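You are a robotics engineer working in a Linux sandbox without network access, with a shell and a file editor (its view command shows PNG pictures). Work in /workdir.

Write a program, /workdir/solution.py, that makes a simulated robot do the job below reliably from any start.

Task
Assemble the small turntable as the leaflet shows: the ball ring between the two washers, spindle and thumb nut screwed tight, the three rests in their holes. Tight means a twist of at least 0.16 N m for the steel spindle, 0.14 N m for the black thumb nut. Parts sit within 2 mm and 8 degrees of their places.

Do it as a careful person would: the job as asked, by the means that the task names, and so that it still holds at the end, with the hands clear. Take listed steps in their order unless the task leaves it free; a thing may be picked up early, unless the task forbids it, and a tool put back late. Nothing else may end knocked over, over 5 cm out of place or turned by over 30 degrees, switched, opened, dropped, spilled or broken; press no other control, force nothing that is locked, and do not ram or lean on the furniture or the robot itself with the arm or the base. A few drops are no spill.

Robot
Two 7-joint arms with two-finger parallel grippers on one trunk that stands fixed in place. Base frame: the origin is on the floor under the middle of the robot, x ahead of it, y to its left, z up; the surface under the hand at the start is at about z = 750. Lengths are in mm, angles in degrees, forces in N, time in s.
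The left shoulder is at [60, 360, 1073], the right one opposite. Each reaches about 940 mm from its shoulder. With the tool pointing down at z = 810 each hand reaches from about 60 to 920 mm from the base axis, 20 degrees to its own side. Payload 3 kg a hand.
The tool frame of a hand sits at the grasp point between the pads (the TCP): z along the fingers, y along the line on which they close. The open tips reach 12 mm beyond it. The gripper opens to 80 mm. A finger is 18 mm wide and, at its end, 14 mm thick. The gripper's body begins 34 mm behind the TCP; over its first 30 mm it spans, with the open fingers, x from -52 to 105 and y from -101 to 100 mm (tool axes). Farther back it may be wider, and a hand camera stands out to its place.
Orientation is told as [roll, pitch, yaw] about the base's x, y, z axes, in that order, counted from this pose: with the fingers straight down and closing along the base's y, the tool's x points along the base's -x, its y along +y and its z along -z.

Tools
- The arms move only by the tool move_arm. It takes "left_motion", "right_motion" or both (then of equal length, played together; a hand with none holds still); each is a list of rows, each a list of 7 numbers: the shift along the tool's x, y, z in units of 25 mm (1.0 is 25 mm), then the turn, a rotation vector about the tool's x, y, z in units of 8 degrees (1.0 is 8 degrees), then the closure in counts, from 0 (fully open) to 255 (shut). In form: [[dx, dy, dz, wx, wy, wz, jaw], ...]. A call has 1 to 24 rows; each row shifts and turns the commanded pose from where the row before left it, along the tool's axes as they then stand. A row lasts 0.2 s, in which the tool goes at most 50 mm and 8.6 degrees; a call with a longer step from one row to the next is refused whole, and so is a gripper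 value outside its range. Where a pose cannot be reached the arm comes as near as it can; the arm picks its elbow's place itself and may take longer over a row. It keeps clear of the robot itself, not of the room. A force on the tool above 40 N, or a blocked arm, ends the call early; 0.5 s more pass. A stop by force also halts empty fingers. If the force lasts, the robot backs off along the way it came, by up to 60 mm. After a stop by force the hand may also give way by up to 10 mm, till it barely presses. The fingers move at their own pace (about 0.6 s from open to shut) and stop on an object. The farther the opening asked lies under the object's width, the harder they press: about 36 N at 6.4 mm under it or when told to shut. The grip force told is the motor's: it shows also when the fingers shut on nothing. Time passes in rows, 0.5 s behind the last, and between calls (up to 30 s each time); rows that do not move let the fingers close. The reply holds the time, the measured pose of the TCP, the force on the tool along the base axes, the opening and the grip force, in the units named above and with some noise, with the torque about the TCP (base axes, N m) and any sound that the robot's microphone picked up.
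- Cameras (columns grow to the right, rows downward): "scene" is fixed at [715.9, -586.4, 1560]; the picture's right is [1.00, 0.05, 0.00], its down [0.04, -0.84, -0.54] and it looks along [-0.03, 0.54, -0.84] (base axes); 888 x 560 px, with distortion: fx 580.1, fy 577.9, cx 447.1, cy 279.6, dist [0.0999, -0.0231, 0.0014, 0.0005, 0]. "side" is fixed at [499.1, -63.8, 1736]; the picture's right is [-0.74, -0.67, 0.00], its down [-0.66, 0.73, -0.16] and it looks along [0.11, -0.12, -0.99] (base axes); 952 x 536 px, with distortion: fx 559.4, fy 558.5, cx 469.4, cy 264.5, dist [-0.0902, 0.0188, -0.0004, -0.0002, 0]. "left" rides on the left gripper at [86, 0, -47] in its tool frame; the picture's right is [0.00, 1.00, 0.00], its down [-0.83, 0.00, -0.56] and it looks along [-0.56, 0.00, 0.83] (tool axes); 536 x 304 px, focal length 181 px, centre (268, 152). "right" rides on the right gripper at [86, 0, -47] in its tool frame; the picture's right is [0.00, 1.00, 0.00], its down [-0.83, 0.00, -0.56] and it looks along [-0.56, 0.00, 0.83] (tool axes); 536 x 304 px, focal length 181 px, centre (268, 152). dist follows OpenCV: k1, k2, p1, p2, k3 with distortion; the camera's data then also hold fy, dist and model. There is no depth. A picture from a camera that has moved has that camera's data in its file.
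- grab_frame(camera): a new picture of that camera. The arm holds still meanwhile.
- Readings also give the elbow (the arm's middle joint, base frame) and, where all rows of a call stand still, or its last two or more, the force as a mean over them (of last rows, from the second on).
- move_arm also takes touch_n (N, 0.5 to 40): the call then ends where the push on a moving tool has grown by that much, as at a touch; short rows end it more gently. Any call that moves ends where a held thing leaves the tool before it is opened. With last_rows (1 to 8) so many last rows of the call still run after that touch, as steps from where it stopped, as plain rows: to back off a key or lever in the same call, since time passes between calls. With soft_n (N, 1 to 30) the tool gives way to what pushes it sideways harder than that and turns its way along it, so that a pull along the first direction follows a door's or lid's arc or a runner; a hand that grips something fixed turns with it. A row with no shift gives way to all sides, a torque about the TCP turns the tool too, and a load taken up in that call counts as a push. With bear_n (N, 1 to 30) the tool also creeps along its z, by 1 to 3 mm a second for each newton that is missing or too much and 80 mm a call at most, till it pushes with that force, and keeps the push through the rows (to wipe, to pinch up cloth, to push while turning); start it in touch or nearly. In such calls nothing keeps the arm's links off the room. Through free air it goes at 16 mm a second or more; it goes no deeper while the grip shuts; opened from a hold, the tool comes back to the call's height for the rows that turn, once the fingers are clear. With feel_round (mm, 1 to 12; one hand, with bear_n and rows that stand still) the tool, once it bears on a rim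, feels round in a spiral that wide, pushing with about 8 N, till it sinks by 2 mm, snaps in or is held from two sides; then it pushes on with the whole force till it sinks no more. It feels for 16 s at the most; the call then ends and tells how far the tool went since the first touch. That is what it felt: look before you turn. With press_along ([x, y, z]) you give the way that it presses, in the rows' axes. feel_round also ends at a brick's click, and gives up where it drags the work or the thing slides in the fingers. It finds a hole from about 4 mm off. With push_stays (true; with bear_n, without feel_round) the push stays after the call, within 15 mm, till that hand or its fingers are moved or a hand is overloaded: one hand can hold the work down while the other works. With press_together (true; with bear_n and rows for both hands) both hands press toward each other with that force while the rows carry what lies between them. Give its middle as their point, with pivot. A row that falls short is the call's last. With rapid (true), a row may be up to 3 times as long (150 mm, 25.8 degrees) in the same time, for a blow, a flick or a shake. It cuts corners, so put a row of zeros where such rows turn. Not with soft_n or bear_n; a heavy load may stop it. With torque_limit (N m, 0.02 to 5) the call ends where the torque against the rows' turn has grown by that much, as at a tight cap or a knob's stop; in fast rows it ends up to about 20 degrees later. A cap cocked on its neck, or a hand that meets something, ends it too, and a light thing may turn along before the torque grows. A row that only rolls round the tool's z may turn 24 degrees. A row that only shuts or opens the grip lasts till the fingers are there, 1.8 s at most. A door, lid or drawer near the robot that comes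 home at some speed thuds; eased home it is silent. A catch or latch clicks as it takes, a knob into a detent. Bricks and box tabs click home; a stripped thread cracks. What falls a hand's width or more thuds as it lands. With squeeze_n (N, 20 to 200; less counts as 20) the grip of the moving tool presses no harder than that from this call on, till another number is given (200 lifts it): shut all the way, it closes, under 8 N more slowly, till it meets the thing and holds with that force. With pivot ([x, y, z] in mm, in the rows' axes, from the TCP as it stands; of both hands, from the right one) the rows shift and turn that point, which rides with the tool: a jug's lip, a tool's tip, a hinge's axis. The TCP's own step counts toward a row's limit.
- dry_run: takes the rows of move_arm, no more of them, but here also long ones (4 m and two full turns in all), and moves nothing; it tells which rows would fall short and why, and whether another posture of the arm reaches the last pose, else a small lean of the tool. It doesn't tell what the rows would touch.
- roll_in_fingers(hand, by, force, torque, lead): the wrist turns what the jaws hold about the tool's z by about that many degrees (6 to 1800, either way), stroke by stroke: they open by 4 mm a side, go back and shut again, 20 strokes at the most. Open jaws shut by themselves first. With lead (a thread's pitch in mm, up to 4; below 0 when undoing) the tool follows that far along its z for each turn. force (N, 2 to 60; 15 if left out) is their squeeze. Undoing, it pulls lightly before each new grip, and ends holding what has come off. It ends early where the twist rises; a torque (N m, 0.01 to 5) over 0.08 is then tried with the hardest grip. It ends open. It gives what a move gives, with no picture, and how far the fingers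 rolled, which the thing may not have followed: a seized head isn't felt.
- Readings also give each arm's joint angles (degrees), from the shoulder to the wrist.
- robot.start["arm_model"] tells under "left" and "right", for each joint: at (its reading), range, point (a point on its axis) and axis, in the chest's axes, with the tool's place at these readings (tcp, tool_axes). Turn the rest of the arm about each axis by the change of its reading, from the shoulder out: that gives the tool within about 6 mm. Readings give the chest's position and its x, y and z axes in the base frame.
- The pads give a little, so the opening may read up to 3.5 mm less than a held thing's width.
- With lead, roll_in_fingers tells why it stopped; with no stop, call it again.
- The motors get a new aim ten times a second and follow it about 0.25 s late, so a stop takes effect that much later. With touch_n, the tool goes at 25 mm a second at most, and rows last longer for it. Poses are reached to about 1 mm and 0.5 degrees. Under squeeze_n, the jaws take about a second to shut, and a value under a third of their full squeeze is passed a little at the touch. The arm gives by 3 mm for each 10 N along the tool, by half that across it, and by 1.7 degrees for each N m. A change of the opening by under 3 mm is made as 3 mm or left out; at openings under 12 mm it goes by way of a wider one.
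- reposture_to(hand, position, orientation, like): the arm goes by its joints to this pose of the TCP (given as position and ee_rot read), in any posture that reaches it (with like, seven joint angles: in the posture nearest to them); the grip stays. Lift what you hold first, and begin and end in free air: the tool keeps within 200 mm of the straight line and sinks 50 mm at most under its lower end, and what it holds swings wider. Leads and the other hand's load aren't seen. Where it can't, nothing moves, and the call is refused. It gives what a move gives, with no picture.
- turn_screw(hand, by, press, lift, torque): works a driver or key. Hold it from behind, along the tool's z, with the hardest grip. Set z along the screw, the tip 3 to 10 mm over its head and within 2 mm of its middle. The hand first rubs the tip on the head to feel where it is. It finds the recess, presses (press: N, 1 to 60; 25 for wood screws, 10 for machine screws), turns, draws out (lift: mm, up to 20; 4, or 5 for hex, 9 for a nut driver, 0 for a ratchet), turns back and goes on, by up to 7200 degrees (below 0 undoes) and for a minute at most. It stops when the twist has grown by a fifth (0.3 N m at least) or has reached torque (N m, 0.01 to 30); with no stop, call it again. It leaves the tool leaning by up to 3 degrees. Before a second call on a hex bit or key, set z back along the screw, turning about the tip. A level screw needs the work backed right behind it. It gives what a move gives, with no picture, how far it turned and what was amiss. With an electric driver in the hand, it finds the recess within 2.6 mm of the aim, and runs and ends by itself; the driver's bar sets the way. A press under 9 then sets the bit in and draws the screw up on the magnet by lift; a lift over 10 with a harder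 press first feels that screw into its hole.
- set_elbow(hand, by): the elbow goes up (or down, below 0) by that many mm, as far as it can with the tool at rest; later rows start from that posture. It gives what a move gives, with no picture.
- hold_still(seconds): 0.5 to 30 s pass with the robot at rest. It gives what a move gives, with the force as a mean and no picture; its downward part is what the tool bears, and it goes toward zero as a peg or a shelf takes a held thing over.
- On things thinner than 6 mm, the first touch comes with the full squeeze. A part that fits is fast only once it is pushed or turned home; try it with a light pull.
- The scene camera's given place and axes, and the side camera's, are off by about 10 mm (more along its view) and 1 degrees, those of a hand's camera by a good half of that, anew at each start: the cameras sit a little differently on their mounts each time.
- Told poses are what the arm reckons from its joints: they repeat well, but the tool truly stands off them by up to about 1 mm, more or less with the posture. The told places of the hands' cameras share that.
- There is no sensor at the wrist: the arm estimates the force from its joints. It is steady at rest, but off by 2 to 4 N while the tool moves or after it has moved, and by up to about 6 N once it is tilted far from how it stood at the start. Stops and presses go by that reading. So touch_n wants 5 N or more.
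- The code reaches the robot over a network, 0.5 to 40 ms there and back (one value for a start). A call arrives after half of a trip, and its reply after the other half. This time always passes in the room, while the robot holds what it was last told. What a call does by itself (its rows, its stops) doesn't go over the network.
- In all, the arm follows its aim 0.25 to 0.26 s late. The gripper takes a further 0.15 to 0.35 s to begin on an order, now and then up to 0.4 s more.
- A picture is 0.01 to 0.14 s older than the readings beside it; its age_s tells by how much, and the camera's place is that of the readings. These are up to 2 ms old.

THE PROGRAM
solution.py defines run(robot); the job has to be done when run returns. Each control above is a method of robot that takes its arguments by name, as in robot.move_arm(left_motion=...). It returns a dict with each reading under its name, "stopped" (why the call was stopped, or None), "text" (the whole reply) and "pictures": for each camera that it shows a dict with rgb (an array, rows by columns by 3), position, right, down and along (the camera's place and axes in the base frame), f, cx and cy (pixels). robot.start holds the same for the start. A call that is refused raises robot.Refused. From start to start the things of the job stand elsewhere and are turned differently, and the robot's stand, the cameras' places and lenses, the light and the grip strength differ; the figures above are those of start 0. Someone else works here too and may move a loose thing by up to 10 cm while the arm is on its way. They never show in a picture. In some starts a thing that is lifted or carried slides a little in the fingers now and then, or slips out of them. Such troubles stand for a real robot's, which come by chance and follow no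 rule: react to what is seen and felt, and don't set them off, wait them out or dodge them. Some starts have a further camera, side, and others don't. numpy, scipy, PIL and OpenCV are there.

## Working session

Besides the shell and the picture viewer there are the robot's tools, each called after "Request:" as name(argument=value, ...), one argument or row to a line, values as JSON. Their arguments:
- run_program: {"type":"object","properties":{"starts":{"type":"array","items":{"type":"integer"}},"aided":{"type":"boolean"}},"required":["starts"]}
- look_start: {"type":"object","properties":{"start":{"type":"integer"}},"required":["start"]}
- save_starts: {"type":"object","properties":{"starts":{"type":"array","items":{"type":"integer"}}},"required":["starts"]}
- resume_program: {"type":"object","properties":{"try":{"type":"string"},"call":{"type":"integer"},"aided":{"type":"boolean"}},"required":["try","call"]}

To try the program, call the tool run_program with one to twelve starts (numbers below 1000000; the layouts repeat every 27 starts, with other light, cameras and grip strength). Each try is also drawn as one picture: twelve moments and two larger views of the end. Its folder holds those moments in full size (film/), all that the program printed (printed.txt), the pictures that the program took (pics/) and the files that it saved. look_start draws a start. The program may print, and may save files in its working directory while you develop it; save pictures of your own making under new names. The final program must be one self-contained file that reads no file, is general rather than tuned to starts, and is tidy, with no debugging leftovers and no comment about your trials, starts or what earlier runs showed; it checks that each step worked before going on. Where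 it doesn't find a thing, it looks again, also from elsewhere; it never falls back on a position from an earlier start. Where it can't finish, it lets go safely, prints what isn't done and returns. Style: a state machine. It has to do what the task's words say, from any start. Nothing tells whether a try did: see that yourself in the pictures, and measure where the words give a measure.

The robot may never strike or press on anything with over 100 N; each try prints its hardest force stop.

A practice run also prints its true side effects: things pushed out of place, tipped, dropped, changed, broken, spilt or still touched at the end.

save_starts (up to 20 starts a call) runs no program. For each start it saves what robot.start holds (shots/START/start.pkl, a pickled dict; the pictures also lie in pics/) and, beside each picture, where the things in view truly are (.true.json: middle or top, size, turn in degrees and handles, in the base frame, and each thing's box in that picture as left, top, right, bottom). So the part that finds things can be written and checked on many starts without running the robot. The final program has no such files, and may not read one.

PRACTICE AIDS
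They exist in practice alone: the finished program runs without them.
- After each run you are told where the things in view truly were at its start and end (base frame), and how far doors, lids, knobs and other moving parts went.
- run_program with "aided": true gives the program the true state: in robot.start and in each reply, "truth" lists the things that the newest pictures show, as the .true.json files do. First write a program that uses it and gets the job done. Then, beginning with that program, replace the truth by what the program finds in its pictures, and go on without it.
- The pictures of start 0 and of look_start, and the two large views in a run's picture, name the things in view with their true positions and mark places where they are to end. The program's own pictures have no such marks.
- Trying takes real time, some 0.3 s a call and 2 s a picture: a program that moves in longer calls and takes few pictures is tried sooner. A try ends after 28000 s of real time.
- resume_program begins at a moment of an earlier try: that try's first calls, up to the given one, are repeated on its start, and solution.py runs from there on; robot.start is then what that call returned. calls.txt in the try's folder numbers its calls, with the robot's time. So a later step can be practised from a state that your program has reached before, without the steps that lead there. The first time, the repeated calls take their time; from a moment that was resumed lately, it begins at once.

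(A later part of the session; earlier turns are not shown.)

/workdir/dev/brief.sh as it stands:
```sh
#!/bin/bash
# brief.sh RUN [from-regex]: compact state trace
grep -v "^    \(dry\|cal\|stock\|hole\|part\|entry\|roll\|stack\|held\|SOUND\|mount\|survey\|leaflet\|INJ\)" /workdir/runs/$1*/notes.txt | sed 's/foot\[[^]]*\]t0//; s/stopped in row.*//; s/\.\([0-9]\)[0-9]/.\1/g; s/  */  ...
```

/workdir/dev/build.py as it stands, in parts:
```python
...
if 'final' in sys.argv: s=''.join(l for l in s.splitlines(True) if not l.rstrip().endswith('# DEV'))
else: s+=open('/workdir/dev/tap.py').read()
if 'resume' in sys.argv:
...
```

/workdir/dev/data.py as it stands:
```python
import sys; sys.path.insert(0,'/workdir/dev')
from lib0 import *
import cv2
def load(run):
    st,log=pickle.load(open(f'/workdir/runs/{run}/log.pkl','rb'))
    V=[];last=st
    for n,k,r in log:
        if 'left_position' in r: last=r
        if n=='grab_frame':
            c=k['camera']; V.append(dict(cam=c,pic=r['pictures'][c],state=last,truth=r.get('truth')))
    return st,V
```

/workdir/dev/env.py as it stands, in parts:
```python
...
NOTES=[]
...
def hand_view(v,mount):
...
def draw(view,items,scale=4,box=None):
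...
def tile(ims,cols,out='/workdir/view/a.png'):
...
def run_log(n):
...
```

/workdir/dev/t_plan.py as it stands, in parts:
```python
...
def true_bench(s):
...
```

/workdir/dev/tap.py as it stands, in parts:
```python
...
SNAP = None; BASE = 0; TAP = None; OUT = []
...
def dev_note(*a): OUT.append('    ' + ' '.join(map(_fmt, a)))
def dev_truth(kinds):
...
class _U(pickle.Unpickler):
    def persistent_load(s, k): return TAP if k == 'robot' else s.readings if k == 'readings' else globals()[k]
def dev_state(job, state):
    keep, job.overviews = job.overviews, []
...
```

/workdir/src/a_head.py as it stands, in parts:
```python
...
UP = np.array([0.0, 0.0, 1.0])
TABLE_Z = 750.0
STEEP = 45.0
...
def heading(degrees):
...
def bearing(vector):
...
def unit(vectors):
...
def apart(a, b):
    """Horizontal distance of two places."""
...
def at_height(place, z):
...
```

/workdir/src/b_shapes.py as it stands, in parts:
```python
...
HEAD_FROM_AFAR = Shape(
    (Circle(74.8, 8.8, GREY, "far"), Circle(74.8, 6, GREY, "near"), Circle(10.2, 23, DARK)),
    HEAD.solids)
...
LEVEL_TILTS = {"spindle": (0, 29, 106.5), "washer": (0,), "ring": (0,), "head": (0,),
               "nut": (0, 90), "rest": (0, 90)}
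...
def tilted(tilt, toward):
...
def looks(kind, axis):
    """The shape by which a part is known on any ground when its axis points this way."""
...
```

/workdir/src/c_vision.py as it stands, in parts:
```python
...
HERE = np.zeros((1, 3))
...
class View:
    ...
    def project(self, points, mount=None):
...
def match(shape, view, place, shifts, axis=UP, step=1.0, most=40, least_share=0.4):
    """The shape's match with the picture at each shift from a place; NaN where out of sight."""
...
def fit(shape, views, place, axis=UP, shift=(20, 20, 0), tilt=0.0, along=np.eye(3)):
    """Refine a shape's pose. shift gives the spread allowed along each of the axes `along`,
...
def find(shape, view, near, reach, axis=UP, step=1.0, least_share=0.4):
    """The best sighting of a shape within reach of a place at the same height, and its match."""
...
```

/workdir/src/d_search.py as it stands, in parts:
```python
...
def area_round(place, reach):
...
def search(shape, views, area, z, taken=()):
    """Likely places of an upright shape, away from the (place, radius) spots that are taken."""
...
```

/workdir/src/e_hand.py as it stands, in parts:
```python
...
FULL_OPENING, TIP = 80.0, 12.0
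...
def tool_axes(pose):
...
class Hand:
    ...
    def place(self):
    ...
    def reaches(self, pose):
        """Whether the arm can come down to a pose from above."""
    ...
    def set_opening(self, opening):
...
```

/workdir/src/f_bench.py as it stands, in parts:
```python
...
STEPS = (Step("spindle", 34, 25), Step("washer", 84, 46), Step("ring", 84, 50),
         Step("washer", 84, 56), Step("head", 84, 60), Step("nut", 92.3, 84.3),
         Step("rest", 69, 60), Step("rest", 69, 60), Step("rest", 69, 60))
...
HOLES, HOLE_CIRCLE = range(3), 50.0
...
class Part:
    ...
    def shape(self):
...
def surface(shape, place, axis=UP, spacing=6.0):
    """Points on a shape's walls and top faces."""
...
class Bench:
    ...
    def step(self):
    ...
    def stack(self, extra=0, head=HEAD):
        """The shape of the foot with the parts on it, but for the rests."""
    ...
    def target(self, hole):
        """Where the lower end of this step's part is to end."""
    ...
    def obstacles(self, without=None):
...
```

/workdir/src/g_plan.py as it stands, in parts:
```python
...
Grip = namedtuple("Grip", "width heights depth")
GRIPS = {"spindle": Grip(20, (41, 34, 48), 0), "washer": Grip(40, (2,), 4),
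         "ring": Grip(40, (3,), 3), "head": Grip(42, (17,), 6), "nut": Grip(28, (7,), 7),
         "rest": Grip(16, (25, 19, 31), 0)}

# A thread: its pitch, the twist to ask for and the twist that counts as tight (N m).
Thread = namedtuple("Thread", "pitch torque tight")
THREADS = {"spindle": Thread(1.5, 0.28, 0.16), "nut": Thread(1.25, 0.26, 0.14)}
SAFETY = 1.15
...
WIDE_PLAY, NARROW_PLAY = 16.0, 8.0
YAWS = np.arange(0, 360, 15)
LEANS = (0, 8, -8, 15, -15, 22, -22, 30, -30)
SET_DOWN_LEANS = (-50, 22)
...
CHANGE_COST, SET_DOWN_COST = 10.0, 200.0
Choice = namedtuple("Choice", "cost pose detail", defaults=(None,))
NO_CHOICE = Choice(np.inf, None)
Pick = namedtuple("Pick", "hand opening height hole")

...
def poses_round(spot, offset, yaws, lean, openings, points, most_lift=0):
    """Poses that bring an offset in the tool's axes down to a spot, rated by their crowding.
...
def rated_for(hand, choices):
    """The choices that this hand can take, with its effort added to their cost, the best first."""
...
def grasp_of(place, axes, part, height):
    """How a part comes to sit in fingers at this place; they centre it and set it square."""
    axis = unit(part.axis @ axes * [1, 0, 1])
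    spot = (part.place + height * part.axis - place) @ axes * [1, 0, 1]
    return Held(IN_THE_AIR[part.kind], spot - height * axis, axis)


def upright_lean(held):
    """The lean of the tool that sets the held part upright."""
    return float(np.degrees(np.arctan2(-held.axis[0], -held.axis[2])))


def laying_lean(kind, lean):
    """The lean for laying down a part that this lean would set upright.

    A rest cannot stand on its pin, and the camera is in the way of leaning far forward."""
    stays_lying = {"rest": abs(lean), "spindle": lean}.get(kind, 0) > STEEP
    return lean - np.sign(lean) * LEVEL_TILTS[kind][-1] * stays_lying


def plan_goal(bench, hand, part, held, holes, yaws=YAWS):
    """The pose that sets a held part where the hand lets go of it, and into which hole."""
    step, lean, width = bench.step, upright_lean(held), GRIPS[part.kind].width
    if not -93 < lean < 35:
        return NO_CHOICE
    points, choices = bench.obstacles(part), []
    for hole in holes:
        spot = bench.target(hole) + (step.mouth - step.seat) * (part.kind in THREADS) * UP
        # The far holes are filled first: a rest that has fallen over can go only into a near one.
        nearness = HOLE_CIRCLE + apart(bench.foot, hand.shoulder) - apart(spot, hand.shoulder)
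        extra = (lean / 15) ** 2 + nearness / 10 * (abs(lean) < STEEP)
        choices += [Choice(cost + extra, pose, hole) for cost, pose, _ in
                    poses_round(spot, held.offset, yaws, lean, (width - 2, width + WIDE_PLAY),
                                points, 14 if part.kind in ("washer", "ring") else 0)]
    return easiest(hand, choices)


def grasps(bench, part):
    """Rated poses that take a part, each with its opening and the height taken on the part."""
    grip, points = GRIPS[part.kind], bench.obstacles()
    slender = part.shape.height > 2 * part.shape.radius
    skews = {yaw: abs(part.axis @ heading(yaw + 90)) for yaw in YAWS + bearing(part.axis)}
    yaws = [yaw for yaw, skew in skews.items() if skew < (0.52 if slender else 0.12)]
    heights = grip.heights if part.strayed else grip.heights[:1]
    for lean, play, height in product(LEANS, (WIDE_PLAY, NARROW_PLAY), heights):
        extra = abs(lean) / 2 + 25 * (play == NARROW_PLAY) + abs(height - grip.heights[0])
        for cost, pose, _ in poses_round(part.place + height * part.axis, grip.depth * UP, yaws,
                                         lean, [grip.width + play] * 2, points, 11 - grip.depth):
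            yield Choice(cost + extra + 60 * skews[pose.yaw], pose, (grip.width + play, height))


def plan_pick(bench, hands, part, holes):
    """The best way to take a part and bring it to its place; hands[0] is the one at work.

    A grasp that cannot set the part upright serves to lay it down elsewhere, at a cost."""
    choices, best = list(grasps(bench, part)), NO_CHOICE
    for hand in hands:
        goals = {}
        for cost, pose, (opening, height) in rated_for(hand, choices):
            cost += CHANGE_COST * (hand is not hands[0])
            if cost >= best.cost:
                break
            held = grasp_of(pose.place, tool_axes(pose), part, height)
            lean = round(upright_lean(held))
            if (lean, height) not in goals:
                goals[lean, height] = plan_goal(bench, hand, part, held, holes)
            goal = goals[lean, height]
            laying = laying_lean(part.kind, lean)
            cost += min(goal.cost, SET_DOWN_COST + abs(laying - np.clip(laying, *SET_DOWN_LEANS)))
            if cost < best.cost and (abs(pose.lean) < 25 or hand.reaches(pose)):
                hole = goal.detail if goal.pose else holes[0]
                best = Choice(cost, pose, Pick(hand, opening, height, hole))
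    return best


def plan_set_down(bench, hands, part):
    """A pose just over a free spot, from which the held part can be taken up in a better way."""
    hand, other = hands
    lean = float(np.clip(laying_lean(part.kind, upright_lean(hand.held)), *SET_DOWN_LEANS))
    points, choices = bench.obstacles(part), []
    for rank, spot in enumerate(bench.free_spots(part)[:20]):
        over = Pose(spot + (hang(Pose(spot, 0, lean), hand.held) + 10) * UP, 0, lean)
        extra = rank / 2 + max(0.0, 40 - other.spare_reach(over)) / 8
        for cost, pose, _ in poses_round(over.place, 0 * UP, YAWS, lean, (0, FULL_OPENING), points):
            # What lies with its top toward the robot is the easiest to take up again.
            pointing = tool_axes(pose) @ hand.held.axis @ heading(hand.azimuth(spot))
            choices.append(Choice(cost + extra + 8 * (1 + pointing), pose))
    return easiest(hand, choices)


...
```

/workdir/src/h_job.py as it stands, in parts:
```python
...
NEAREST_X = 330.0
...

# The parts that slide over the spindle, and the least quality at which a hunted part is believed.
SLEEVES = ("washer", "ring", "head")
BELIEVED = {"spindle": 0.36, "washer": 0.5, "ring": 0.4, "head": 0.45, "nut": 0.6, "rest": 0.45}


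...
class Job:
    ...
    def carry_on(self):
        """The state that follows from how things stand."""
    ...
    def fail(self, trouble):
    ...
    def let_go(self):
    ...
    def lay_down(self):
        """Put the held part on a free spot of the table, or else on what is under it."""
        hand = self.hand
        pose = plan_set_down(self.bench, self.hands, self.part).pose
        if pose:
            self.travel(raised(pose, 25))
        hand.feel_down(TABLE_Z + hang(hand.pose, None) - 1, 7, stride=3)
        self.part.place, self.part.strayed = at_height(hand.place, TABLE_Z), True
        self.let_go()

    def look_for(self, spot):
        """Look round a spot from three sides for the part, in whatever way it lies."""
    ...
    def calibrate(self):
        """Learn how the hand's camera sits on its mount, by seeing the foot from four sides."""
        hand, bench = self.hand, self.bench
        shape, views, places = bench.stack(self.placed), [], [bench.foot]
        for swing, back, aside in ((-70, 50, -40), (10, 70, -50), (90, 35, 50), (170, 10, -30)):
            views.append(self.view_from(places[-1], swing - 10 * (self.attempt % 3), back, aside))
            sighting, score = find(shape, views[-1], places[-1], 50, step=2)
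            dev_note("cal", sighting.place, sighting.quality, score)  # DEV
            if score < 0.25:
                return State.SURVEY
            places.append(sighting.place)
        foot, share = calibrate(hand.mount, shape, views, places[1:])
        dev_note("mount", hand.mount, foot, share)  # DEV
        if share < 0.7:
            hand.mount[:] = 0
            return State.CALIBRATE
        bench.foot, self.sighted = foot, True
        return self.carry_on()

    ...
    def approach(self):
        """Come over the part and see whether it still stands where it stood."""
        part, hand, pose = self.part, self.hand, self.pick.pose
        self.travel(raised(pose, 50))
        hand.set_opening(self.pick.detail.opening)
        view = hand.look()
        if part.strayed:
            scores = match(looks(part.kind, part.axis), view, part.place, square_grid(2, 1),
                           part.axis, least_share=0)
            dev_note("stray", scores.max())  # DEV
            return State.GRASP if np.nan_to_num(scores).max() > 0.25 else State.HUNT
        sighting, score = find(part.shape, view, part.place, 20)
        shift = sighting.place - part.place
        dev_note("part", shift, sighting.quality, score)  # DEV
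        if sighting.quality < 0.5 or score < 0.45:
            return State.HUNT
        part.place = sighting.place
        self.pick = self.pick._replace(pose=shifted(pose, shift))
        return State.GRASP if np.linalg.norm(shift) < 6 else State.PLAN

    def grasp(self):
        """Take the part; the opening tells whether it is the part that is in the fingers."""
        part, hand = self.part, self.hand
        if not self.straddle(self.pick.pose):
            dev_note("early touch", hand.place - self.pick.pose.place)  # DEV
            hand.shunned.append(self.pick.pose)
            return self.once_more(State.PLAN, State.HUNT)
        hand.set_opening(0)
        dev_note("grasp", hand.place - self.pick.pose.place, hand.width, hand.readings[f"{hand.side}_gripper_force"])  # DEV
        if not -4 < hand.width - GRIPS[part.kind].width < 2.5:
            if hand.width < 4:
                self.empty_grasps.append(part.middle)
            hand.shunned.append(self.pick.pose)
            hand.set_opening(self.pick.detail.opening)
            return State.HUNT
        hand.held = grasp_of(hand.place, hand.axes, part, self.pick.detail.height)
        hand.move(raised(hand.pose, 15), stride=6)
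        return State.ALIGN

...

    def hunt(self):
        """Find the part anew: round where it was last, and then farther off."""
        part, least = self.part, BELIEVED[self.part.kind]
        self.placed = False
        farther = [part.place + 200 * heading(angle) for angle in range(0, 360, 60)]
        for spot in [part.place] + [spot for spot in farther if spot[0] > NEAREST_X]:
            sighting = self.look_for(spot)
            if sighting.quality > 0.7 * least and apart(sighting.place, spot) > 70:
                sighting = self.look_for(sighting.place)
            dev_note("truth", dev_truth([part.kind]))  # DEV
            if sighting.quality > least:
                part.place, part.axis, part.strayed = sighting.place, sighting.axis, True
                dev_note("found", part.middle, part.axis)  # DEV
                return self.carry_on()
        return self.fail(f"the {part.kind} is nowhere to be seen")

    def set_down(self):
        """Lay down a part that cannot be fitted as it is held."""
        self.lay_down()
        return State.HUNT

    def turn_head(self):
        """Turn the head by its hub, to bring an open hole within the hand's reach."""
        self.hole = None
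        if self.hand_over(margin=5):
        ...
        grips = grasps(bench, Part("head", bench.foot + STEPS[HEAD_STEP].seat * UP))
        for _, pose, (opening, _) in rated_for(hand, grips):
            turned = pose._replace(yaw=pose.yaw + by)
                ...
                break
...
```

```bash
cd /workdir; python - <<'E'
def sub(f,a,b,n=1):
    s=open(f).read(); assert s.count(a)==n,(f,a,s.count(a)); open(f,'w').write(s.replace(a,b))
H='src/e_hand.py';J='src/h_job.py';P='src/g_plan.py'
sub(P,'''         "rest": Grip(16, (25, 19, 31), 0)}
''','''         "rest": Grip(16, (25, 19, 31), 0)}

# A slender part that lies out of the way can be fetched lengthwise: by its flange, or by its ends.
LENGTHWISE = {"spindle": Grip(12, (15,), 20), "rest": Grip(40, (20,), 0)}
''')
sub(P,'Pick = namedtuple("Pick", "hand opening height hole")','Grasp = namedtuple("Grasp", "width opening height")\nPick = namedtuple("Pick", "hand grasp hole")')
sub(P,'LEANS = (0, 8, -8, 15, -15, 22, -22, 30, -30)','LEANS = (0, 8, -8, 15, -15, 22, -22, 30, -30, -40, -50)')
sub(P,'''    axis = unit(part.axis @ axes * [1, 0, 1])
''','''    axis = part.axis @ axes
    axis = unit(axis * ([0, 1, 0] if abs(axis[1]) > 0.7 else [1, 0, 1]))
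''')
s=open(P).read()
a=s.index('def upright_lean');b=s.index('def plan_goal')
s=s[:a]+'''def upright_lean(held):
    """The lean of the tool that sets the held part upright; none does if it is held lengthwise."""
    x, y, z = held.axis
    return np.inf if abs(y) > 0.7 else float(np.degrees(np.arctan2(-x, -z)))


def laying_lean(kind, lean):
    """The lean for laying down a part that this lean would set upright.

    A rest cannot stand on its pin, and the camera is in the way of leaning far forward."""
    if np.isinf(lean):
        return 0.0
    stays_lying = {"rest": abs(lean), "spindle": lean}.get(kind, 0) > STEEP
    return lean - np.sign(lean) * LEVEL_TILTS[kind][-1] * stays_lying


'''+s[b:]
a=s.index('def grasps(');b=s.index('def plan_set_down')
s=s[:a]+'''def grasps(bench, part):
    """Rated poses that take a part, each with its Grasp."""
    points = bench.obstacles()
    skews = {yaw: abs(part.axis @ heading(yaw + 90)) for yaw in YAWS + bearing(part.axis)}
    most_skew = 0.52 if part.kind in LENGTHWISE else 0.12
    ways = [(GRIPS[part.kind], {yaw: skew for yaw, skew in skews.items() if skew < most_skew})]
    if part.kind in LENGTHWISE:
        ways += [(LENGTHWISE[part.kind], {yaw: 0.6 for yaw, skew in skews.items() if skew > 0.95})]
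    for (width, heights, depth), yaws in ways:
        for lean, play, height in product(LEANS, (WIDE_PLAY, NARROW_PLAY),
                                          heights if part.strayed else heights[:1]):
            extra = abs(lean) / 2 + 25 * (play == NARROW_PLAY) + abs(height - heights[0])
            for cost, pose, _ in poses_round(part.place + height * part.axis, depth * UP, yaws, lean,
                                             [width + play] * 2, points, max(11 - depth, 4)):
                yield Choice(cost + extra + 60 * yaws[pose.yaw], pose,
                             Grasp(width, width + play, height))


def plan_pick(bench, hands, part, holes):
    """The best way to take a part and bring it to its place; hands[0] is the one at work.

    A grasp that cannot set the part upright serves to lay it down elsewhere, at a cost."""
    choices, best = list(grasps(bench, part)), NO_CHOICE
    for hand in hands:
        goals = {}
        for cost, pose, grasp in rated_for(hand, choices):
            cost += CHANGE_COST * (hand is not hands[0])
            if cost >= best.cost:
                break
            held = grasp_of(pose.place, tool_axes(pose), part, grasp.height)
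            lean = np.round(upright_lean(held))
            if (lean, grasp.height) not in goals:
                goals[lean, grasp.height] = plan_goal(bench, hand, part, held, holes)
            goal, laying = goals[lean, grasp.height], laying_lean(part.kind, lean)
            cost += min(goal.cost, SET_DOWN_COST + abs(laying - np.clip(laying, *SET_DOWN_LEANS)))
            if cost < best.cost and (abs(pose.lean) < 25 or hand.reaches(pose)):
                best = Choice(cost, pose, Pick(hand, grasp, goal.detail if goal.pose else holes[0]))
    return best


'''+s[b:]
open(P,'w').write(s)
sub(J,'hand.set_opening(self.pick.detail.opening)','hand.set_opening(self.pick.detail.grasp.opening)',2)
sub(J,'self.pick.detail.height','self.pick.detail.grasp.height')
sub(J,'if not -4 < hand.width - GRIPS[part.kind].width < 2.5:','if not -4 < hand.width - self.pick.detail.grasp.width < 2.5:')
sub(J,'for _, pose, (opening, _) in rated_for','for _, pose, (_, opening, _) in rated_for')
sub(J,'''at_height(hand.place, TABLE_Z), True
        self.let_go()

    def look_for''','''at_height(hand.place, TABLE_Z), True
        hand.set_opening(hand.width + WIDE_PLAY)

    def look_for''')
sub(J,'''        shape, views, places = bench.stack(self.placed), [], [bench.foot]
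''','''        coarse, views, places = bench.stack(self.placed, HEAD_FROM_AFAR), [], [bench.foot]
''')
sub(J,'find(shape, views[-1], places[-1], 50, step=2)','find(coarse, views[-1], places[-1], 50, step=2)')
sub(J,'''        foot, share = calibrate(hand.mount, shape, views, places[1:])
''','''        foot, share = calibrate(hand.mount, coarse, views, places[1:])
        dev_note("mount", hand.mount, foot, share)  # DEV
        foot, share = calibrate(hand.mount, bench.stack(self.placed), views, [foot] * len(views))
''')
E
cat > dev/t_cover.py <<'E'
__name__='x';exec(open('/workdir/dev/t_plan.py').read())
import collections
from matplotlib.path import Path as _P
E
cat > dev/t_cover.py <<'E'
__name__='x';exec(open('/workdir/dev/t_plan.py').read())
import collections
rng=np.random.default_rng(int(sys.argv[3]) if len(sys.argv)>3 else 0);res=collections.Counter()
def support(b,p,r):
    zs=[750]
    if np.linalg.norm((b.holder[:24*37]-p)[:,:2],axis=1).min()<4: zs.append(766)
    d=apart(p,b.foot)
    if d<62: zs.append(762.5)
    if b.done>4 and d<75: zs.append(819)
    if b.done<=4:
        h=[q for q in b.loose if q.kind=='head']
        if h and apart(h[0].place,p)<75: zs.append(759)
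    return max(zs)
for it in range(int(sys.argv[2])):
    s=int(rng.integers(27));k=int(rng.choice(eval(sys.argv[1])));b,hands=true_bench(s);hands.sort(key=lambda h:apart(h.shoulder,b.foot)-100*h.sense)
    for i in range(k):
        q=next(p for p in b.loose if p.kind==STEPS[i].kind);b.loose.remove(q);b.done+=1
        if q.kind=='rest': b.filled.append(len(b.filled))
    b.head_turn=rng.uniform(0,360);kind=b.step.kind;part=next(p for p in b.loose if p.kind==kind);home=part.place.copy()
    holes=[h for h in HOLES if h not in b.filled] if kind=='rest' else [None];pts=b.obstacles(part)
    for _ in range(100):
        f=np.clip(rng.uniform(-.7,1.7),0,1);c=home+f*(b.target(holes[0])-home)+rng.normal(0,45 if kind in('rest','spindle') else 30,3)
        tilt=rng.choice({'spindle':[29,106.5],'rest':[90],'nut':[0,0,0,90]}.get(kind,[0]));ax=tilted(tilt,rng.uniform(0,360))
        pl=c-part.shape.height/2*ax;S=surface(part.shape,pl,ax);dz=support(b,c,0)-S[:,2].min();pl[2]+=dz;S[:,2]+=dz
        o=pts[(np.linalg.norm((pts-c)[:,:2],axis=1)<100)&(pts[:,2]>S[:,2].min()+1)]
        if not len(o) or np.linalg.norm(S[:,None]-o[None],axis=2).min()>4: break
    part.place,part.axis,part.strayed=pl,ax,True
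    t=time.time();ch=plan_pick(b,hands,part,holes)
    r='none' if ch.pose is None else 'direct' if ch.cost<200 else 'ends' if ch.detail.grasp.width!=GRIPS[kind].width else 'fetch'
    res[kind,r]+=1
    if r=='none': print(s,k,kind,tilt,'z',round(S[:,2].min()),'R',round(apart(c,b.foot)),'rad%d'%(abs(ax@unit(at_height(c-b.foot,0)))*100),'reach',round(min(apart(c,h.shoulder) for h in hands)),'leaf',round(np.linalg.norm(b.leaflet-S.mean(0),axis=1).min()),'near',[(q.kind,round(apart(q.place,c))) for q in b.loose if q is not part and apart(q.place,c)<60+q.shape.radius],flush=True)
print(sorted(res.items()))
E
(timeout 550 python dev/t_cover.py "[6,7,8]" 120 > /tmp/c1.txt 2>&1 &) ; timeout 550 python dev/t_cover.py "[0,1,2,3,4,5]" 120 > /tmp/c2.txt 2>&1; sleep 20; cat /tmp/c1.txt /tmp/c2.txt
```

```text
1 8 rest 90 z 750 R 113 rad85 reach 752 leaf 82 near []
8 8 rest 90 z 750 R 122 rad5 reach 795 leaf 625 near []
24 6 rest 90 z 750 R 137 rad89 reach 788 leaf 139 near []
7 8 rest 90 z 750 R 93 rad30 reach 690 leaf 78 near []
24 8 rest 90 z 750 R 101 rad68 reach 746 leaf 173 near []
24 8 rest 90 z 750 R 117 rad51 reach 681 leaf 262 near []
6 6 rest 90 z 766 R 309 rad44 reach 883 leaf 152 near []
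23 6 rest 90 z 750 R 133 rad93 reach 761 leaf 147 near []
8 7 rest 90 z 750 R 91 rad90 reach 722 leaf 739 near []
8 1 washer 0 z 750 R 120 rad0 reach 725 leaf 737 near [('washer', 61)]
2 2 ring 0 z 750 R 131 rad0 reach 736 leaf 699 near []
19 1 washer 0 z 762 R 52 rad0 reach 632 leaf 171 near []
22 2 ring 0 z 762 R 49 rad0 reach 622 leaf 182 near []
16 3 washer 0 z 762 R 52 rad0 reach 642 leaf 212 near []
4 2 ring 0 z 762 R 49 rad0 reach 742 leaf 185 near []
3 2 ring 0 z 762 R 49 rad0 reach 566 leaf 303 near []
9 5 nut 90 z 750 R 116 rad59 reach 678 leaf 249 near []
20 3 washer 0 z 766 R 243 rad0 reach 416 leaf 282 near [('rest', 68), ('rest', 50), ('rest', 68)]
10 1 washer 0 z 762 R 52 rad0 reach 647 leaf 124 near []
21 3 washer 0 z 750 R 268 rad0 reach 635 leaf 285 near [('rest', 61)]
22 1 washer 0 z 762 R 54 rad0 reach 636 leaf 149 near []
4 3 washer 0 z 750 R 148 rad0 reach 711 leaf 271 near []
19 3 washer 0 z 750 R 233 rad0 reach 657 leaf 341 near []
25 1 washer 0 z 750 R 130 rad0 reach 634 leaf 222 near [('ring', 64)]
15 3 washer 0 z 750 R 146 rad0 reach 693 leaf 731 near []
15 2 ring 0 z 750 R 191 rad0 reach 835 leaf 603 near []
18 1 washer 0 z 762 R 54 rad0 reach 669 leaf 262 near []
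[(('head', 'direct'), 19), (('nut', 'direct'), 14), (('nut', 'fetch'), 4), (('nut', 'none'), 1), (('ring', 'direct'), 15), (('ring', 'none'), 5), (('spindle', 'direct'), 17), (('spindle', 'ends'), 2), (('spindle', 'fetch'), 2), (('washer', 'direct'), 29), (('washer', 'none'), 12)]
```

```bash
cd /workdir; cat > dev/slips.py <<'E'
import glob,re,sys
for f in sorted(glob.glob('/workdir/runs/0*/notes.txt')):
    if int(f.split('/')[-2][:3])<int(sys.argv[1]): continue
    L=open(f).read().split('\n')
    for i,l in enumerate(L):
        if 'DROPPED' in l:
            inj=any('INJECTED' in x for x in L[i-3:i])
            if inj and 'all' not in sys.argv: continue
            g=[x for x in L[:i] if re.match(r'#.* GRASP',x)][-1];r=L[i-1];p=[x for x in L[:i] if x.startswith('    plan')][-1]
            prev=[x for x in L[:i-1] if x.startswith('#')][-1]
            t=next((x for x in L[i:i+12] if 'found' in x or 'press' in x or 'inspect' in x),'')
            print(f.split('/')[-2],'inj' if inj else 'REAL',r.split()[3],'in',prev.split()[4],'dt',int(r.split()[1][1:])-int(g.split()[1][1:]),'pick',re.search(r'\[.*?\]',p)[0],'foot',(re.search(r'foot(\[.*?\])',g) or [0,''])[1],'at',re.search(r'\[.*?\]',l)[0],re.sub(r' +',' ',t)[:60])
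E
python dev/slips.py 28 all
```

```text
028_start2 REAL rest in ALIGN dt 7 pick [812.17 -42.31 787.  ] foot [629, 142, 767] at [811.4 -40.6 855.3]  found [790.67 -27.58 773.87] [-0.87 0.49 0. ]
029_start8 REAL washer in GRASP dt 9 pick [733.47 -22.11 780.  ] foot [684, 109, 767] at [733.4 -24.5 794.6]  found [733.5 -42.3 774.7] [-0.03 -0.36 0.93]
029_start8 REAL rest in ALIGN dt 9 pick [761.19 -99.4  782.  ] foot [684, 109, 767] at [708.  -10.7 901.1]  found [726.42 -42.33 785.91] [ 0. -0. 1.]
029_start8 REAL rest in ALIGN dt 13 pick [ 729.88 -132.43  782.  ] foot [684, 109, 767] at [700.5 -58.8 900.2]  found [ 702.15 -111.47 774.07] [-0.99 -0.16 0. ]
031_start8 REAL rest in ALIGN dt 8 pick [ 691.29 -113.22  785.07] foot [684, 109, 767] at [680.5 -90.2 909.3]  found [ 699.31 -103.64 774.66] [-0.97 0.23 -0. ]
032_start0 inj spindle in ALIGN dt 15 pick [ 852.64 -182.28  798.  ] foot [649, -69, 767] at [649.2 -69.4 860.1]  inspect [-0.33 -0.31 6.16] 0.21 0.97
032_start0 inj washer in SEAT dt 19 pick [ 749.64 -209.72  780.  ] foot [647, -71, 767] at [646.5 -71.8 842.7]  press 0.10 24.00 [ 0.62 -0.15 0.1 ] stopped in row 17 (r
032_start0 inj ring in ALIGN dt 12 pick [ 779.38 -153.15  780.  ] foot [647, -71, 767] at [646.7 -71.5 887.1]  press -3.30 24.00 [ 0.37 -0.49 -3.3 ] None
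032_start0 inj washer in ALIGN dt 14 pick [ 711.24 -265.98  780.  ] foot [647, -71, 767] at [646.8 -71.1 875.2]  press 28.80 23.80 [ 0.28 0.85 28.8 ] stopped in row 8 (ri
032_start0 inj nut in SEAT dt 15 pick [ 475.29 -189.04  764.  ] foot [647, -71, 767] at [646.2 -71.3 880.7]  inspect [-0.17 0.21 7.57] 0.52 0.91
032_start0 inj rest in ALIGN dt 11 pick [ 819.25 -241.41  782.  ] foot [647, -71, 767] at [ 726.6 -106.7  900.9]  found [ 770.91 -187.35 773.93] [ 0.27 -0.96 0. ]
032_start0 inj rest in SEAT dt 18 pick [ 766.14 -317.46  782.  ] foot [647, -71, 767] at [611.8 -36.  868.9]  inspect [-0.11 -0.21 0.25] 0.52 0.96
032_start0 inj rest in ALIGN dt 8 pick [ 772.25 -192.17  783.93] foot [647, -71, 767] at [ 771.9 -192.2  892.9]  found [ 889.64 -177.58 773.6 ] [ 0.08 -1. 0. ]
032_start11 inj spindle in ALIGN dt 10 pick [768.53 -22.11 798.  ] foot [588, 113, 767] at [603.4 103.1 914.5]  found [745.89 35.65 772.69] [ 0.3 -0.95 0.11]
032_start11 inj ring in ALIGN dt 9 pick [694.21 -16.75 780.  ] foot [588, 113, 767] at [695.7 -14.8 886. ]  found [695.26 -15.08 777.15] [-0. 0. 1.]
032_start11 REAL washer in ALIGN dt 7 pick [ 664.51 -146.83  780.  ] foot [588, 113, 767] at [ 665.7 -145.9  880.9]  found [ 671.85 -160. 775.22] [ 0.15 -0.32 0.93]
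032_start11 inj washer in ALIGN dt 10 pick [ 671.85 -160.    779.22] foot [588, 113, 767] at [ 671.3 -159.1  873.4]  found [ 671.88 -160.41 775.01] [ 0.15 -0.34 0.93]
032_start11 REAL washer in ALIGN dt 8 pick [ 671.88 -160.41  779.01] foot [588, 113, 767] at [ 671.7 -160.2  887.9]  found [ 678.7 -159.3 774.98] [ 0.28 -0.23 0.93]
032_start11 REAL washer in ALIGN dt 7 pick [ 678.7  -159.3   778.98] foot [588, 113, 767] at [ 678.9 -159.4  888.5]  found [ 676.7 -161.56 774.91] [ 0.21 -0.3 0.93]
032_start11 inj head in SEAT dt 17 pick [501.24 289.83 773.  ] foot [588, 113, 767] at [587.6 112.2 859.5]  press 0.10 24.40 [0.32 0.64 0.1 ] None
032_start11 inj nut in ALIGN dt 10 pick [468.24  37.83 764.  ] foot [588, 113, 767] at [465.   38.8 888.9]  found [463.39 39.92 754.5 ] [0. 0. 1.]
032_start11 inj rest in ALIGN dt 8 pick [756.33 -88.3  782.  ] foot [588, 113, 767] at [755.3 -87.  861. ]  found [754.93 -87.99 777.05] [-0. 0. 1.]
032_start11 inj rest in ALIGN dt 14 pick [ 746.08 -133.62  782.  ] foot [588, 113, 767] at [649.5  28.1 900.6]  found [526.67 37.51 757.19] [-0.48 -0.88 -0. ]
032_start3 inj spindle in ALIGN dt 12 pick [ 818.24 -119.9   798.  ] foot [535, 29, 767] at [745.3 -82.6 915.8]  found [ 808.12 -116.78 799.54] [-0. -0. 1.]
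032_start3 inj washer in ALIGN dt 14 pick [660.84 -72.92 780.  ] foot [533, 29, 767] at [533.7  29.9 885.4]  press -2.60 24.20 [ 0.55 -0.39 -2.6 ] stopped in row 17 (r
032_start3 inj ring in ALIGN dt 11 pick [791.1  -48.66 779.97] foot [533, 29, 767] at [586.9  12.6 886.9]  found [671.92 -27.95 762.15] [-0.09 0.51 0.85]
032_start3 inj washer in SEAT dt 17 pick [727.83 -60.57 780.  ] foot [533, 29, 767] at [532.3  29.1 842.9]  press 28.90 23.70 [ 0.31 -0.68 28.9 ] stopped in row 8 (ri
```

```bash
cd /workdir; python - <<'E'
def sub(f,a,b,n=1):
    s=open(f).read(); assert s.count(a)==n,(f,a,s.count(a)); open(f,'w').write(s.replace(a,b))
P='src/g_plan.py'
sub(P,'''            for cost, pose, _ in poses_round(part.place + height * part.axis, depth * UP, yaws, lean,
                                             [width + play] * 2, points, max(11 - depth, 4)):
''','''            # Leaning pads get at a flat part only with their lower corners.
            offset = np.array([3.5 * np.sign(lean) * (part.strayed and height < TIP), 0, depth])
            for cost, pose, _ in poses_round(part.place + height * part.axis, offset, yaws, lean,
                                             [width + play] * 2, points, np.clip(TIP - depth, 4, 11)):
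''')
sub('dev/t_cover.py','f=np.clip(rng.uniform(-.7,1.7),0,1)','f=np.clip(rng.uniform(-.6,.7),0,1)')
E
(timeout 560 python dev/t_cover.py "[0,6,7,8]" 120 1 > /tmp/c1.txt 2>&1 &) ; timeout 560 python dev/t_cover.py "[1,2,3,1,2,3,5]" 150 1 > /tmp/c2.txt 2>&1; sleep 10; cat /tmp/c1.txt /tmp/c2.txt
```

```text
21 6 rest 90 z 750 R 341 rad72 reach 753 leaf 266 near [('rest', 53)]
7 0 spindle 106.5 z 766 R 237 rad69 reach 859 leaf 146 near [('rest', 63)]
2 6 rest 90 z 750 R 198 rad99 reach 807 leaf 617 near []
18 7 rest 90 z 750 R 100 rad37 reach 723 leaf 213 near []
12 1 washer 0 z 750 R 171 rad0 reach 671 leaf 294 near [('washer', 61)]
10 1 washer 0 z 750 R 146 rad0 reach 657 leaf 283 near [('ring', 58)]
7 3 washer 0 z 750 R 159 rad0 reach 714 leaf 201 near []
23 1 washer 0 z 750 R 171 rad0 reach 705 leaf 250 near [('ring', 66)]
3 2 ring 0 z 750 R 275 rad0 reach 824 leaf 179 near []
25 1 washer 0 z 750 R 142 rad0 reach 601 leaf 258 near [('washer', 63)]
3 3 washer 0 z 750 R 156 rad0 reach 700 leaf 285 near []
19 1 washer 0 z 750 R 240 rad0 reach 651 leaf 348 near [('washer', 36)]
12 3 washer 0 z 750 R 267 rad0 reach 593 leaf 394 near []
4 2 ring 0 z 750 R 117 rad0 reach 791 leaf 167 near []
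```

```bash
cd /workdir; python - <<'E'
s=open('dev/t_cover.py').read()
s=s.replace("        if not len(o) or np.linalg.norm(S[:,None]-o[None],axis=2).min()>4: break","        lo=o[o[:,2]<800]\n        if len(lo) and np.linalg.norm((S[:,None]-lo[None])[...,:2],axis=2).min()<3: continue\n        if not len(o) or np.linalg.norm(S[:,None]-o[None],axis=2).min()>4: break")
s=s.replace("for it in range(int(sys.argv[2])):","T0=time.time()\nwhile time.time()-T0<int(sys.argv[2]):")
open('dev/t_cover.py','w').write(s)
E
(python dev/t_cover.py "[0,6,7,8]" 500 2 > /tmp/c1.txt 2>&1 &) ; python dev/t_cover.py "[1,2,3,1,2,3,5]" 500 2 > /tmp/c2.txt 2>&1; sleep 20; cat /tmp/c1.txt /tmp/c2.txt
```

```text
0 6 rest 90 z 750 R 120 rad15 reach 775 leaf 74 near []
11 7 rest 90 z 750 R 320 rad8 reach 874 leaf 63 near []
15 8 rest 90 z 750 R 93 rad99 reach 696 leaf 751 near []
4 0 spindle 106.5 z 750 R 251 rad23 reach 929 leaf 79 near []
7 6 rest 90 z 750 R 103 rad81 reach 738 leaf 153 near []
[(('rest', 'direct'), 32), (('rest', 'ends'), 4), (('rest', 'fetch'), 15), (('rest', 'none'), 4), (('spindle', 'direct'), 11), (('spindle', 'ends'), 2), (('spindle', 'none'), 1)]
2 5 nut 0 z 750 R 84 rad0 reach 615 leaf 834 near []
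1 1 washer 0 z 762 R 51 rad0 reach 656 leaf 171 near []
[(('nut', 'direct'), 21), (('nut', 'fetch'), 3), (('nut', 'none'), 1), (('ring', 'direct'), 32), (('washer', 'direct'), 66), (('washer', 'none'), 1)]
```

```bash
cd /workdir; grep "mount" runs/032_start3/notes.txt | cut -c1-100; grep -n "HUNT" runs/032_start3/notes.txt | tail -1; cat > dev/t_cock.py <<'E'
exec(open('/workdir/dev/env.py').read())
st,v=run_log('032_start3');m=np.array(re.search(r'mount \[(.*?)\]',open('/workdir/runs/032_start3/notes.txt').read())[1].split(),float)
ks=[k for k in v if k>362][:3];views=[hand_view(v[k],m) for k in ks];foot=np.array([533,29,750.])
def crop(view,c,items=(),r=30,scale=6):
    u,w=np.clip(view.project(c).astype(int),[r,r],[536-r,304-r]);return draw(view,items,scale,(u-r,w-r,u+r,w+r))
s=hunt('washer',views,[(area_round(foot,75),750+z) for z in (30,53,76)],[]);print(s,NOTES[-1])
sh=looks('washer',s.axis);print([match(sh,w,s.place,HERE,s.axis) for w in views],fit(sh,views,s.place,s.axis,(2,2,2),5).quality)
tile([crop(w,s.place,[(sh,s.place,s.axis,(0,0,255))]) for w in views],3)
E
python dev/t_cock.py
```

```text
    mount [ 2.03  7.01 -3.91 -0.15  0.08 -0.52] [534.89  29.14 750.  ] 0.99
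222:#362 t812 3 washer HUNT 
Sighting(place=array([534.13,  30.88, 830.28]), axis=array([0.33, 0.54, 0.78]), quality=np.float64(0.3810431282568056)) ('hunt', [(array([534.13,  30.88, 830.28]), 38.98625174383574, np.float64(0.3810431282568056)), (array([532.78,  28.76, 789.67]), 0.0, np.float64(0.289444758929135)), (array([523.64,  15.95, 792.1 ]), 48.374970269179016, np.float64(0.2787625927453915)), (array([524.64,  32.07, 784.04]), 49.587927923987785, np.float64(0.2678059918238982)), (array([530.74,  31.93, 797.45]), 11.486601640706349, np.float64(0.26279337665592073))])
[array([0.59]), array([0.64]), array([0.67])] 0.7692307692307693
```

View /workdir/view/a.png

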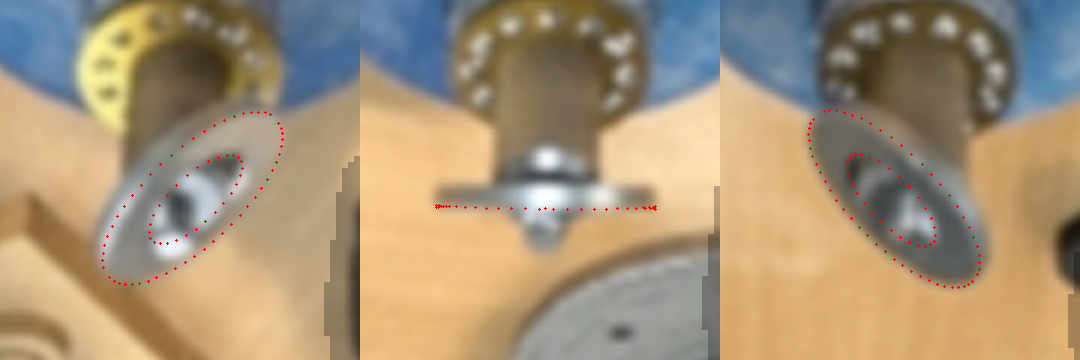

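```bash
cd /workdir; python - <<'E'
J='src/h_job.py';s=open(J).read()
a=s.index('    def hunt(self)');b=s.index('    def set_down(self)')
s=s[:a]+'''    def hunt(self):
        """Find the part anew: round where it was last, and then farther off.

        Short of a sure sighting, the best one is tried; the grasp tells whether it was right."""
        part, sure, sightings = self.part, SURE_SIGHTING[self.part.kind], []
        self.placed = False
        farther = [part.place + 200 * heading(angle) for angle in range(0, 360, 60)]
        for spot in [part.place] + [spot for spot in farther if spot[0] > NEAREST_X]:
            sighting = self.look_for(spot)
            if sighting.quality > 0.7 * sure and apart(sighting.place, spot) > 70:
                sighting = self.look_for(sighting.place)
            dev_note("truth", dev_truth([part.kind]))  # DEV
            sightings.append(sighting)
            if sighting.quality > sure:
                break
        best = max(sightings, key=lambda sighting: sighting.quality)
        if best.quality < 0.55 * sure:
            return self.fail(f"the {part.kind} is nowhere to be seen")
        part.place, part.axis, part.strayed = best.place, best.axis, True
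        dev_note("found", part.middle, part.axis)  # DEV
        return self.carry_on()

'''+s[b:]
s=s.replace('''# The parts that slide over the spindle, and the least quality at which a hunted part is believed.
SLEEVES = ("washer", "ring", "head")
BELIEVED = {"spindle": 0.36, "washer": 0.5, "ring": 0.4, "head": 0.45, "nut": 0.6, "rest": 0.45}
''','''# The parts that slide over the spindle, and the quality of a sighting that ends a hunt.
SLEEVES = ("washer", "ring", "head")
SURE_SIGHTING = {"spindle": 0.36, "washer": 0.5, "ring": 0.4, "head": 0.45, "nut": 0.6,
                 "rest": 0.45}
''')
open(J,'w').write(s)
s=open('dev/tap.py').read()
s=s.replace("else globals()[k]\n","else _Old if k == 'Pick' and SNAP[0] in ('PLAN', 'HUNT') else globals()[k]\nclass _Old(tuple):\n    def __new__(c, *a): return tuple.__new__(c, a)\n")
open('dev/tap.py','w').write(s)
E
python dev/build.py resume 032_start0 383
```

```text
/workdir/runs/032_start0 PLAN
1941 lines
```

Request:
resume_program(
  try="032_start0",
  call=383,
  aided=true,
)

```text
start 0: the program ran to its end; ended at 1264 s after 92 calls; force stops 0; side effects: none; picture: runs/033_start0/film.png
truly, at the start (base frame, mm): iron turntable foot middle [649.0, -69.0, 767.0], turned -65.0 degrees; steel washer middle [711.0, -266.0, 776.0], turned -32.0 degrees; brass ball ring middle [784.0, -151.0, 777.0], turned -32.0 degrees; steel washer middle [748.0, -209.0, 776.0], turned -32.0 degrees; turntable head middle [499.0, 68.0, 761.0], turned -60.0 degrees; red pot rest middle [816.0, -240.0, 777.0], turned -32.0 degrees; red pot rest middle [791.0, -279.0, 777.0], turned -32.0 degrees; red pot rest middle [766.0, -318.0, 777.0], turned -32.0 degrees; steel spindle middle [852.0, -183.0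, 791.0], turned 148.0 degrees; black thumb nut middle [475.0, -189.0, 755.0], turned -68.0 degrees; small turntable leaflet middle [850.0, 74.0, 883.0], turned -39.0 degrees; parts holder middle [780.0, -229.0, 763.0], turned -32.0 degrees
truly, at the end (base frame, mm): iron turntable foot middle [647.0, -71.0, 767.0], turned -70.0 degrees; steel washer middle [647.0, -71.0, 808.0], turned -18.0 degrees; brass ball ring middle [647.0, -71.0, 803.0], turned 9.0 degrees; steel washer middle [647.0, -71.0, 798.0], turned -24.0 degrees; turntable head middle [647.0, -71.0, 821.0], turned -75.0 degrees; red pot rest middle [635.0, -119.0, 830.0], turned 3.0 degrees; red pot rest middle [696.0, -58.0, 830.0], turned -18.0 degrees; red pot rest middle [612.0, -35.0, 830.0], turned -41.0 degrees; steel spindle middle [647.0, -71.0, 809.0], turned 173.0 degrees; black thumb nut middle [647.0, -71.0, 840.0], turned -67.0 degrees; door middle [475.0, 899.0, 999.0], turned to 0.0 degrees (shut 0.0, open 100.0)
truly, parts that move: door turns from 0 (shut) to 100 (open) degrees: 0 at the start, 0 to 0 on the way, 0 at the end
The turntable is assembled.
```

```bash
cd /workdir; dev/brief.sh 033 | grep -v "APPROACH\|VERIFY" | head -40; python dev/build.py resume 032_start11 574
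```

```text
#383 t1132 8 rest PLAN rest[890, -178, 774]t90 rest[696, -58, 830]t0 rest[612, -35, 830]t0
 plan 261.3 ([ 889.8 -177.7 773.9] 184.6 -30) (right (40 56.0 20) 2)
 head turn 0
 stray 0.9
#410 t1159 8 rest GRASP rest[890, -178, 774]t90 rest[696, -58, 830]t0 rest[612, -35, 830]t0
 grasp [ 0.2 0.1 -0.0] 38.5 35.9
#414 t1165 8 rest ALIGN 
 goal inf None None
#414 t1165 8 rest SET_DOWN 
#419 t1178 8 rest HUNT 
 hunt (([ 495.1 -182.0 757.8] 90.0 0.8) ([ 454.6 -192.8 757.9] 90.0 0.5) ([ 481.7 -177.9 748.4] 48.4 0.1))
 truth rest[476, -187, 758]t90 rest[696, -58, 830]t0 rest[612, -35, 830]t0
 found [ 475.8 -187.2 757.8] [-0.9 -0.2 0. ]
#427 t1194 8 rest PLAN rest[476, -187, 758]t90 rest[696, -58, 830]t0 rest[612, -35, 830]t0
 plan 63.9 ([ 465.2 -190.0 764.8] 15.0 15) (right (16 32.0 31) 2)
 stray 0.8
#445 t1218 8 rest GRASP rest[476, -187, 758]t90 rest[696, -58, 830]t0 rest[612, -35, 830]t0
 grasp [0.3 0.3 0.7] 15.0 36.0
#451 t1226 8 rest ALIGN 
 goal 28.8 ([ 634.9 -126.9 840.5] -75.0 -74.9) 2
#458 t1236 8 rest SEAT rest[651, -187, 874]t0 rest[696, -58, 830]t0 rest[612, -35, 830]t0
 seat True [0.8 0.1 0.8] (0.0 -0.1 2.7) 
#464 t1246 8 rest INSPECT rest[635, -119, 830]t0 rest[696, -58, 830]t0 rest[612, -35, 830]t0
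 inspect [-0.0 -0.0 0.4] 0.6 0.9
#468 t1254 8 rest INSPECT rest[635, -119, 830]t0 rest[696, -58, 830]t0 rest[612, -35, 830]t0
 inspect [-0.0 -0.1 0.3] 0.4 0.9
#470 t1255 8 rest INSPECT rest[635, -119, 830]t0 rest[696, -58, 830]t0 rest[612, -35, 830]t0
 inspect [-0.0 -0.2 0.4 ] 0.5 1.0
#472 t1257 8 rest INSPECT rest[635, -119, 830]t0 rest[696, -58, 830]t0 rest[612, -35, 830]t0
 inspect [-0.0 -0.0 -0.0] 0.3 0.9
#474 t1259 9 - FINISH 
/workdir/runs/032_start11 PLAN
1941 lines
```

Request:
resume_program(
  try="032_start11",
  call=574,
  aided=true,
)

```text
start 11: the program ran to its end; ended at 1480 s after 106 calls; force stops 0; side effects: bw rest is still touched; picture: runs/034_start11/film.png
truly, at the start (base frame, mm): iron turntable foot middle [588.0, 113.0, 767.0], turned 127.0 degrees; steel washer middle [665.0, -146.0, 776.0], turned -13.0 degrees; brass ball ring middle [695.0, -14.0, 777.0], turned -13.0 degrees; steel washer middle [680.0, -80.0, 776.0], turned -13.0 degrees; turntable head middle [500.0, 293.0, 761.0], turned 119.0 degrees; red pot rest middle [754.0, -87.0, 777.0], turned -13.0 degrees; red pot rest middle [744.0, -131.0, 777.0], turned -13.0 degrees; red pot rest middle [734.0, -176.0, 777.0], turned -13.0 degrees; steel spindle middle [769.0, -20.0, 791.0], turned 167.0 degrees; black thumb nut middle [466.0, 38.0, 755.0], turned -24.0 degrees; parts holder middle [717.0, -88.0, 763.0], turned -13.0 degrees; small turntable leaflet middle [876.0, 151.0, 883.0], turned -48.0 degrees
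truly, at the end (base frame, mm): iron turntable foot middle [588.0, 113.0, 767.0], turned 127.0 degrees; steel washer middle [588.0, 113.0, 808.0], turned 104.0 degrees; brass ball ring middle [588.0, 113.0, 803.0], turned -8.0 degrees; steel washer middle [588.0, 113.0, 798.0], turned 0.0 degrees; turntable head middle [588.0, 113.0, 821.0], turned 104.0 degrees; red pot rest middle [602.0, 161.0, 830.0], turned -1.0 degrees; red pot rest middle [458.0, 420.0, 1062.0], turned -93.0 degrees; red pot rest middle [622.0, 77.0, 830.0], turned -44.0 degrees; steel spindle middle [588.0, 113.0, 809.0], turned 154.0 degrees; black thumb nut middle [588.0, 113.0, 840.0], turned -9.0 degrees
                    ~~~~~~~~~~~~~~~~~~~~~~~~~~~~~~~~~~~~~~~~~~~~~~~~~~~~~~~~~~~~~~~~^^^^^
  File "solution.py", line 1933, in <lambda>
    job.visits.clear(); globals().get('experiment', lambda job: job.run(State[SNAP[0]]))(job)
                                                                ~~~~~~~^^^^^^^^^^^^^^^^
  File "solution.py", line 1372, in run
    state = getattr(self, state.name.lower())()
  File "solution.py", line 1506, in survey
    self.overviews = [hand.view_of(pictures[hand.side]) for hand in self.hands]
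                                   ~~~~~~~~^^^^^^^^^^^
KeyError: 'left'
```

```bash
cd /workdir; grep "mount\|cal " runs/034*/notes.txt | cut -c1-110; dev/brief.sh 034 | grep -v "APPROACH\|VERIFY" | head -40
```

```text
    cal [583.45 102.8  750.  ] 0.32 0.58
    cal [574.22 116.96 750.  ] 0.41 0.53
    cal [591.28 124.   750.  ] 0.40 0.50
    cal [599.15 115.09 750.  ] 0.33 0.45
    mount [-4.55  1.64 -4.39 -0.05 -0.4  -0.15] [587.42 113.23 750.  ] 0.43
    mount [ 0.6   1.33 -8.75 -0.33 -0.21  0.12] [587.43 113.04 750.  ] 0.70
#574 t1315 8 rest PLAN rest[602, 161, 830]t0 rest[526, 37, 758]t90 rest[622, 77, 830]t0
 plan 257.6 ([524.2 33.1 766.1] -118.8 -30) (left (16 32.0 25) 2)
 head turn 0
#594 t1340 8 rest CALIBRATE 
#602 t1356 8 rest PLAN rest[602, 161, 830]t0 rest[526, 37, 758]t90 rest[622, 77, 830]t0
 plan 247.7 ([524.2 33.1 766.1] -118.8 -30) (left (16 32.0 25) 2)
 head turn 0
 stray 0.6
#625 t1384 8 rest GRASP rest[602, 161, 830]t0 rest[526, 37, 758]t90 rest[622, 77, 830]t0
 grasp [ 0.2 -0.2 -0.0] 14.8 24.0
#629 t1390 8 rest ALIGN 
 goal inf None None
#629 t1390 8 rest SET_DOWN 
#635 t1402 8 rest HUNT 
 hunt (([493.6 38.0 757.2] 90.0 0.6) ([451.5 37.7 757.2] 90.0 0.5) ([613.7 161.5 802.8] 0.0 0.4) ([633.6 49.7 808.3] 62.4 0.2) ([625.1 76.2 836.2] 90.
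 truth rest[602, 161, 830]t0 rest[474, 37, 758]t90 rest[622, 77, 830]t0
 found [473.6 37.7 757.2] [-1. -0.0 -0. ]
#643 t1420 8 rest PLAN rest[602, 161, 830]t0 rest[474, 37, 758]t90 rest[622, 77, 830]t0
 plan 64.8 ([462.6 37.6 765.2] 0.7 15) (left (16 32.0 31) 2)
 stray 0.8
#665 t1454 8 rest GRASP rest[602, 161, 830]t0 rest[474, 37, 758]t90 rest[622, 77, 830]t0
 grasp [ 1. -0.7 -0.0] 15.2 23.8
#669 t1459 8 rest ALIGN 
 goal 29.8 ([533.2 95.6 840.0] -135.0 -75.1) 2
#675 t1470 8 rest SURVEY 
Traceback (most recent call last):
 File "solution.py", line 1933, in run
 job.visits.clear(); globals().get('experiment', lambda job: job.run(State[SNAP[0]]))(job)
 ~~~~~~~~~~~~~~~~~~~~~~~~~~~~~~~~~~~~~~~~~~~~~~~~~~~~~~~~~~~~~~~~^^^^^
 File "solution.py", line 1933, in <lambda>
 job.visits.clear(); globals().get('experiment', lambda job: job.run(State[SNAP[0]]))(job)
 ~~~~~~~^^^^^^^^^^^^^^^^
 File "solution.py", line 1372, in run
 state = getattr(self, state.name.lower())()
 File "solution.py", line 1506, in survey
 self.overviews = [hand.view_of(pictures[hand.side]) for hand in self.hands]
 ~~~~~~~~^^^^^^^^^^^
KeyError: 'left'
```

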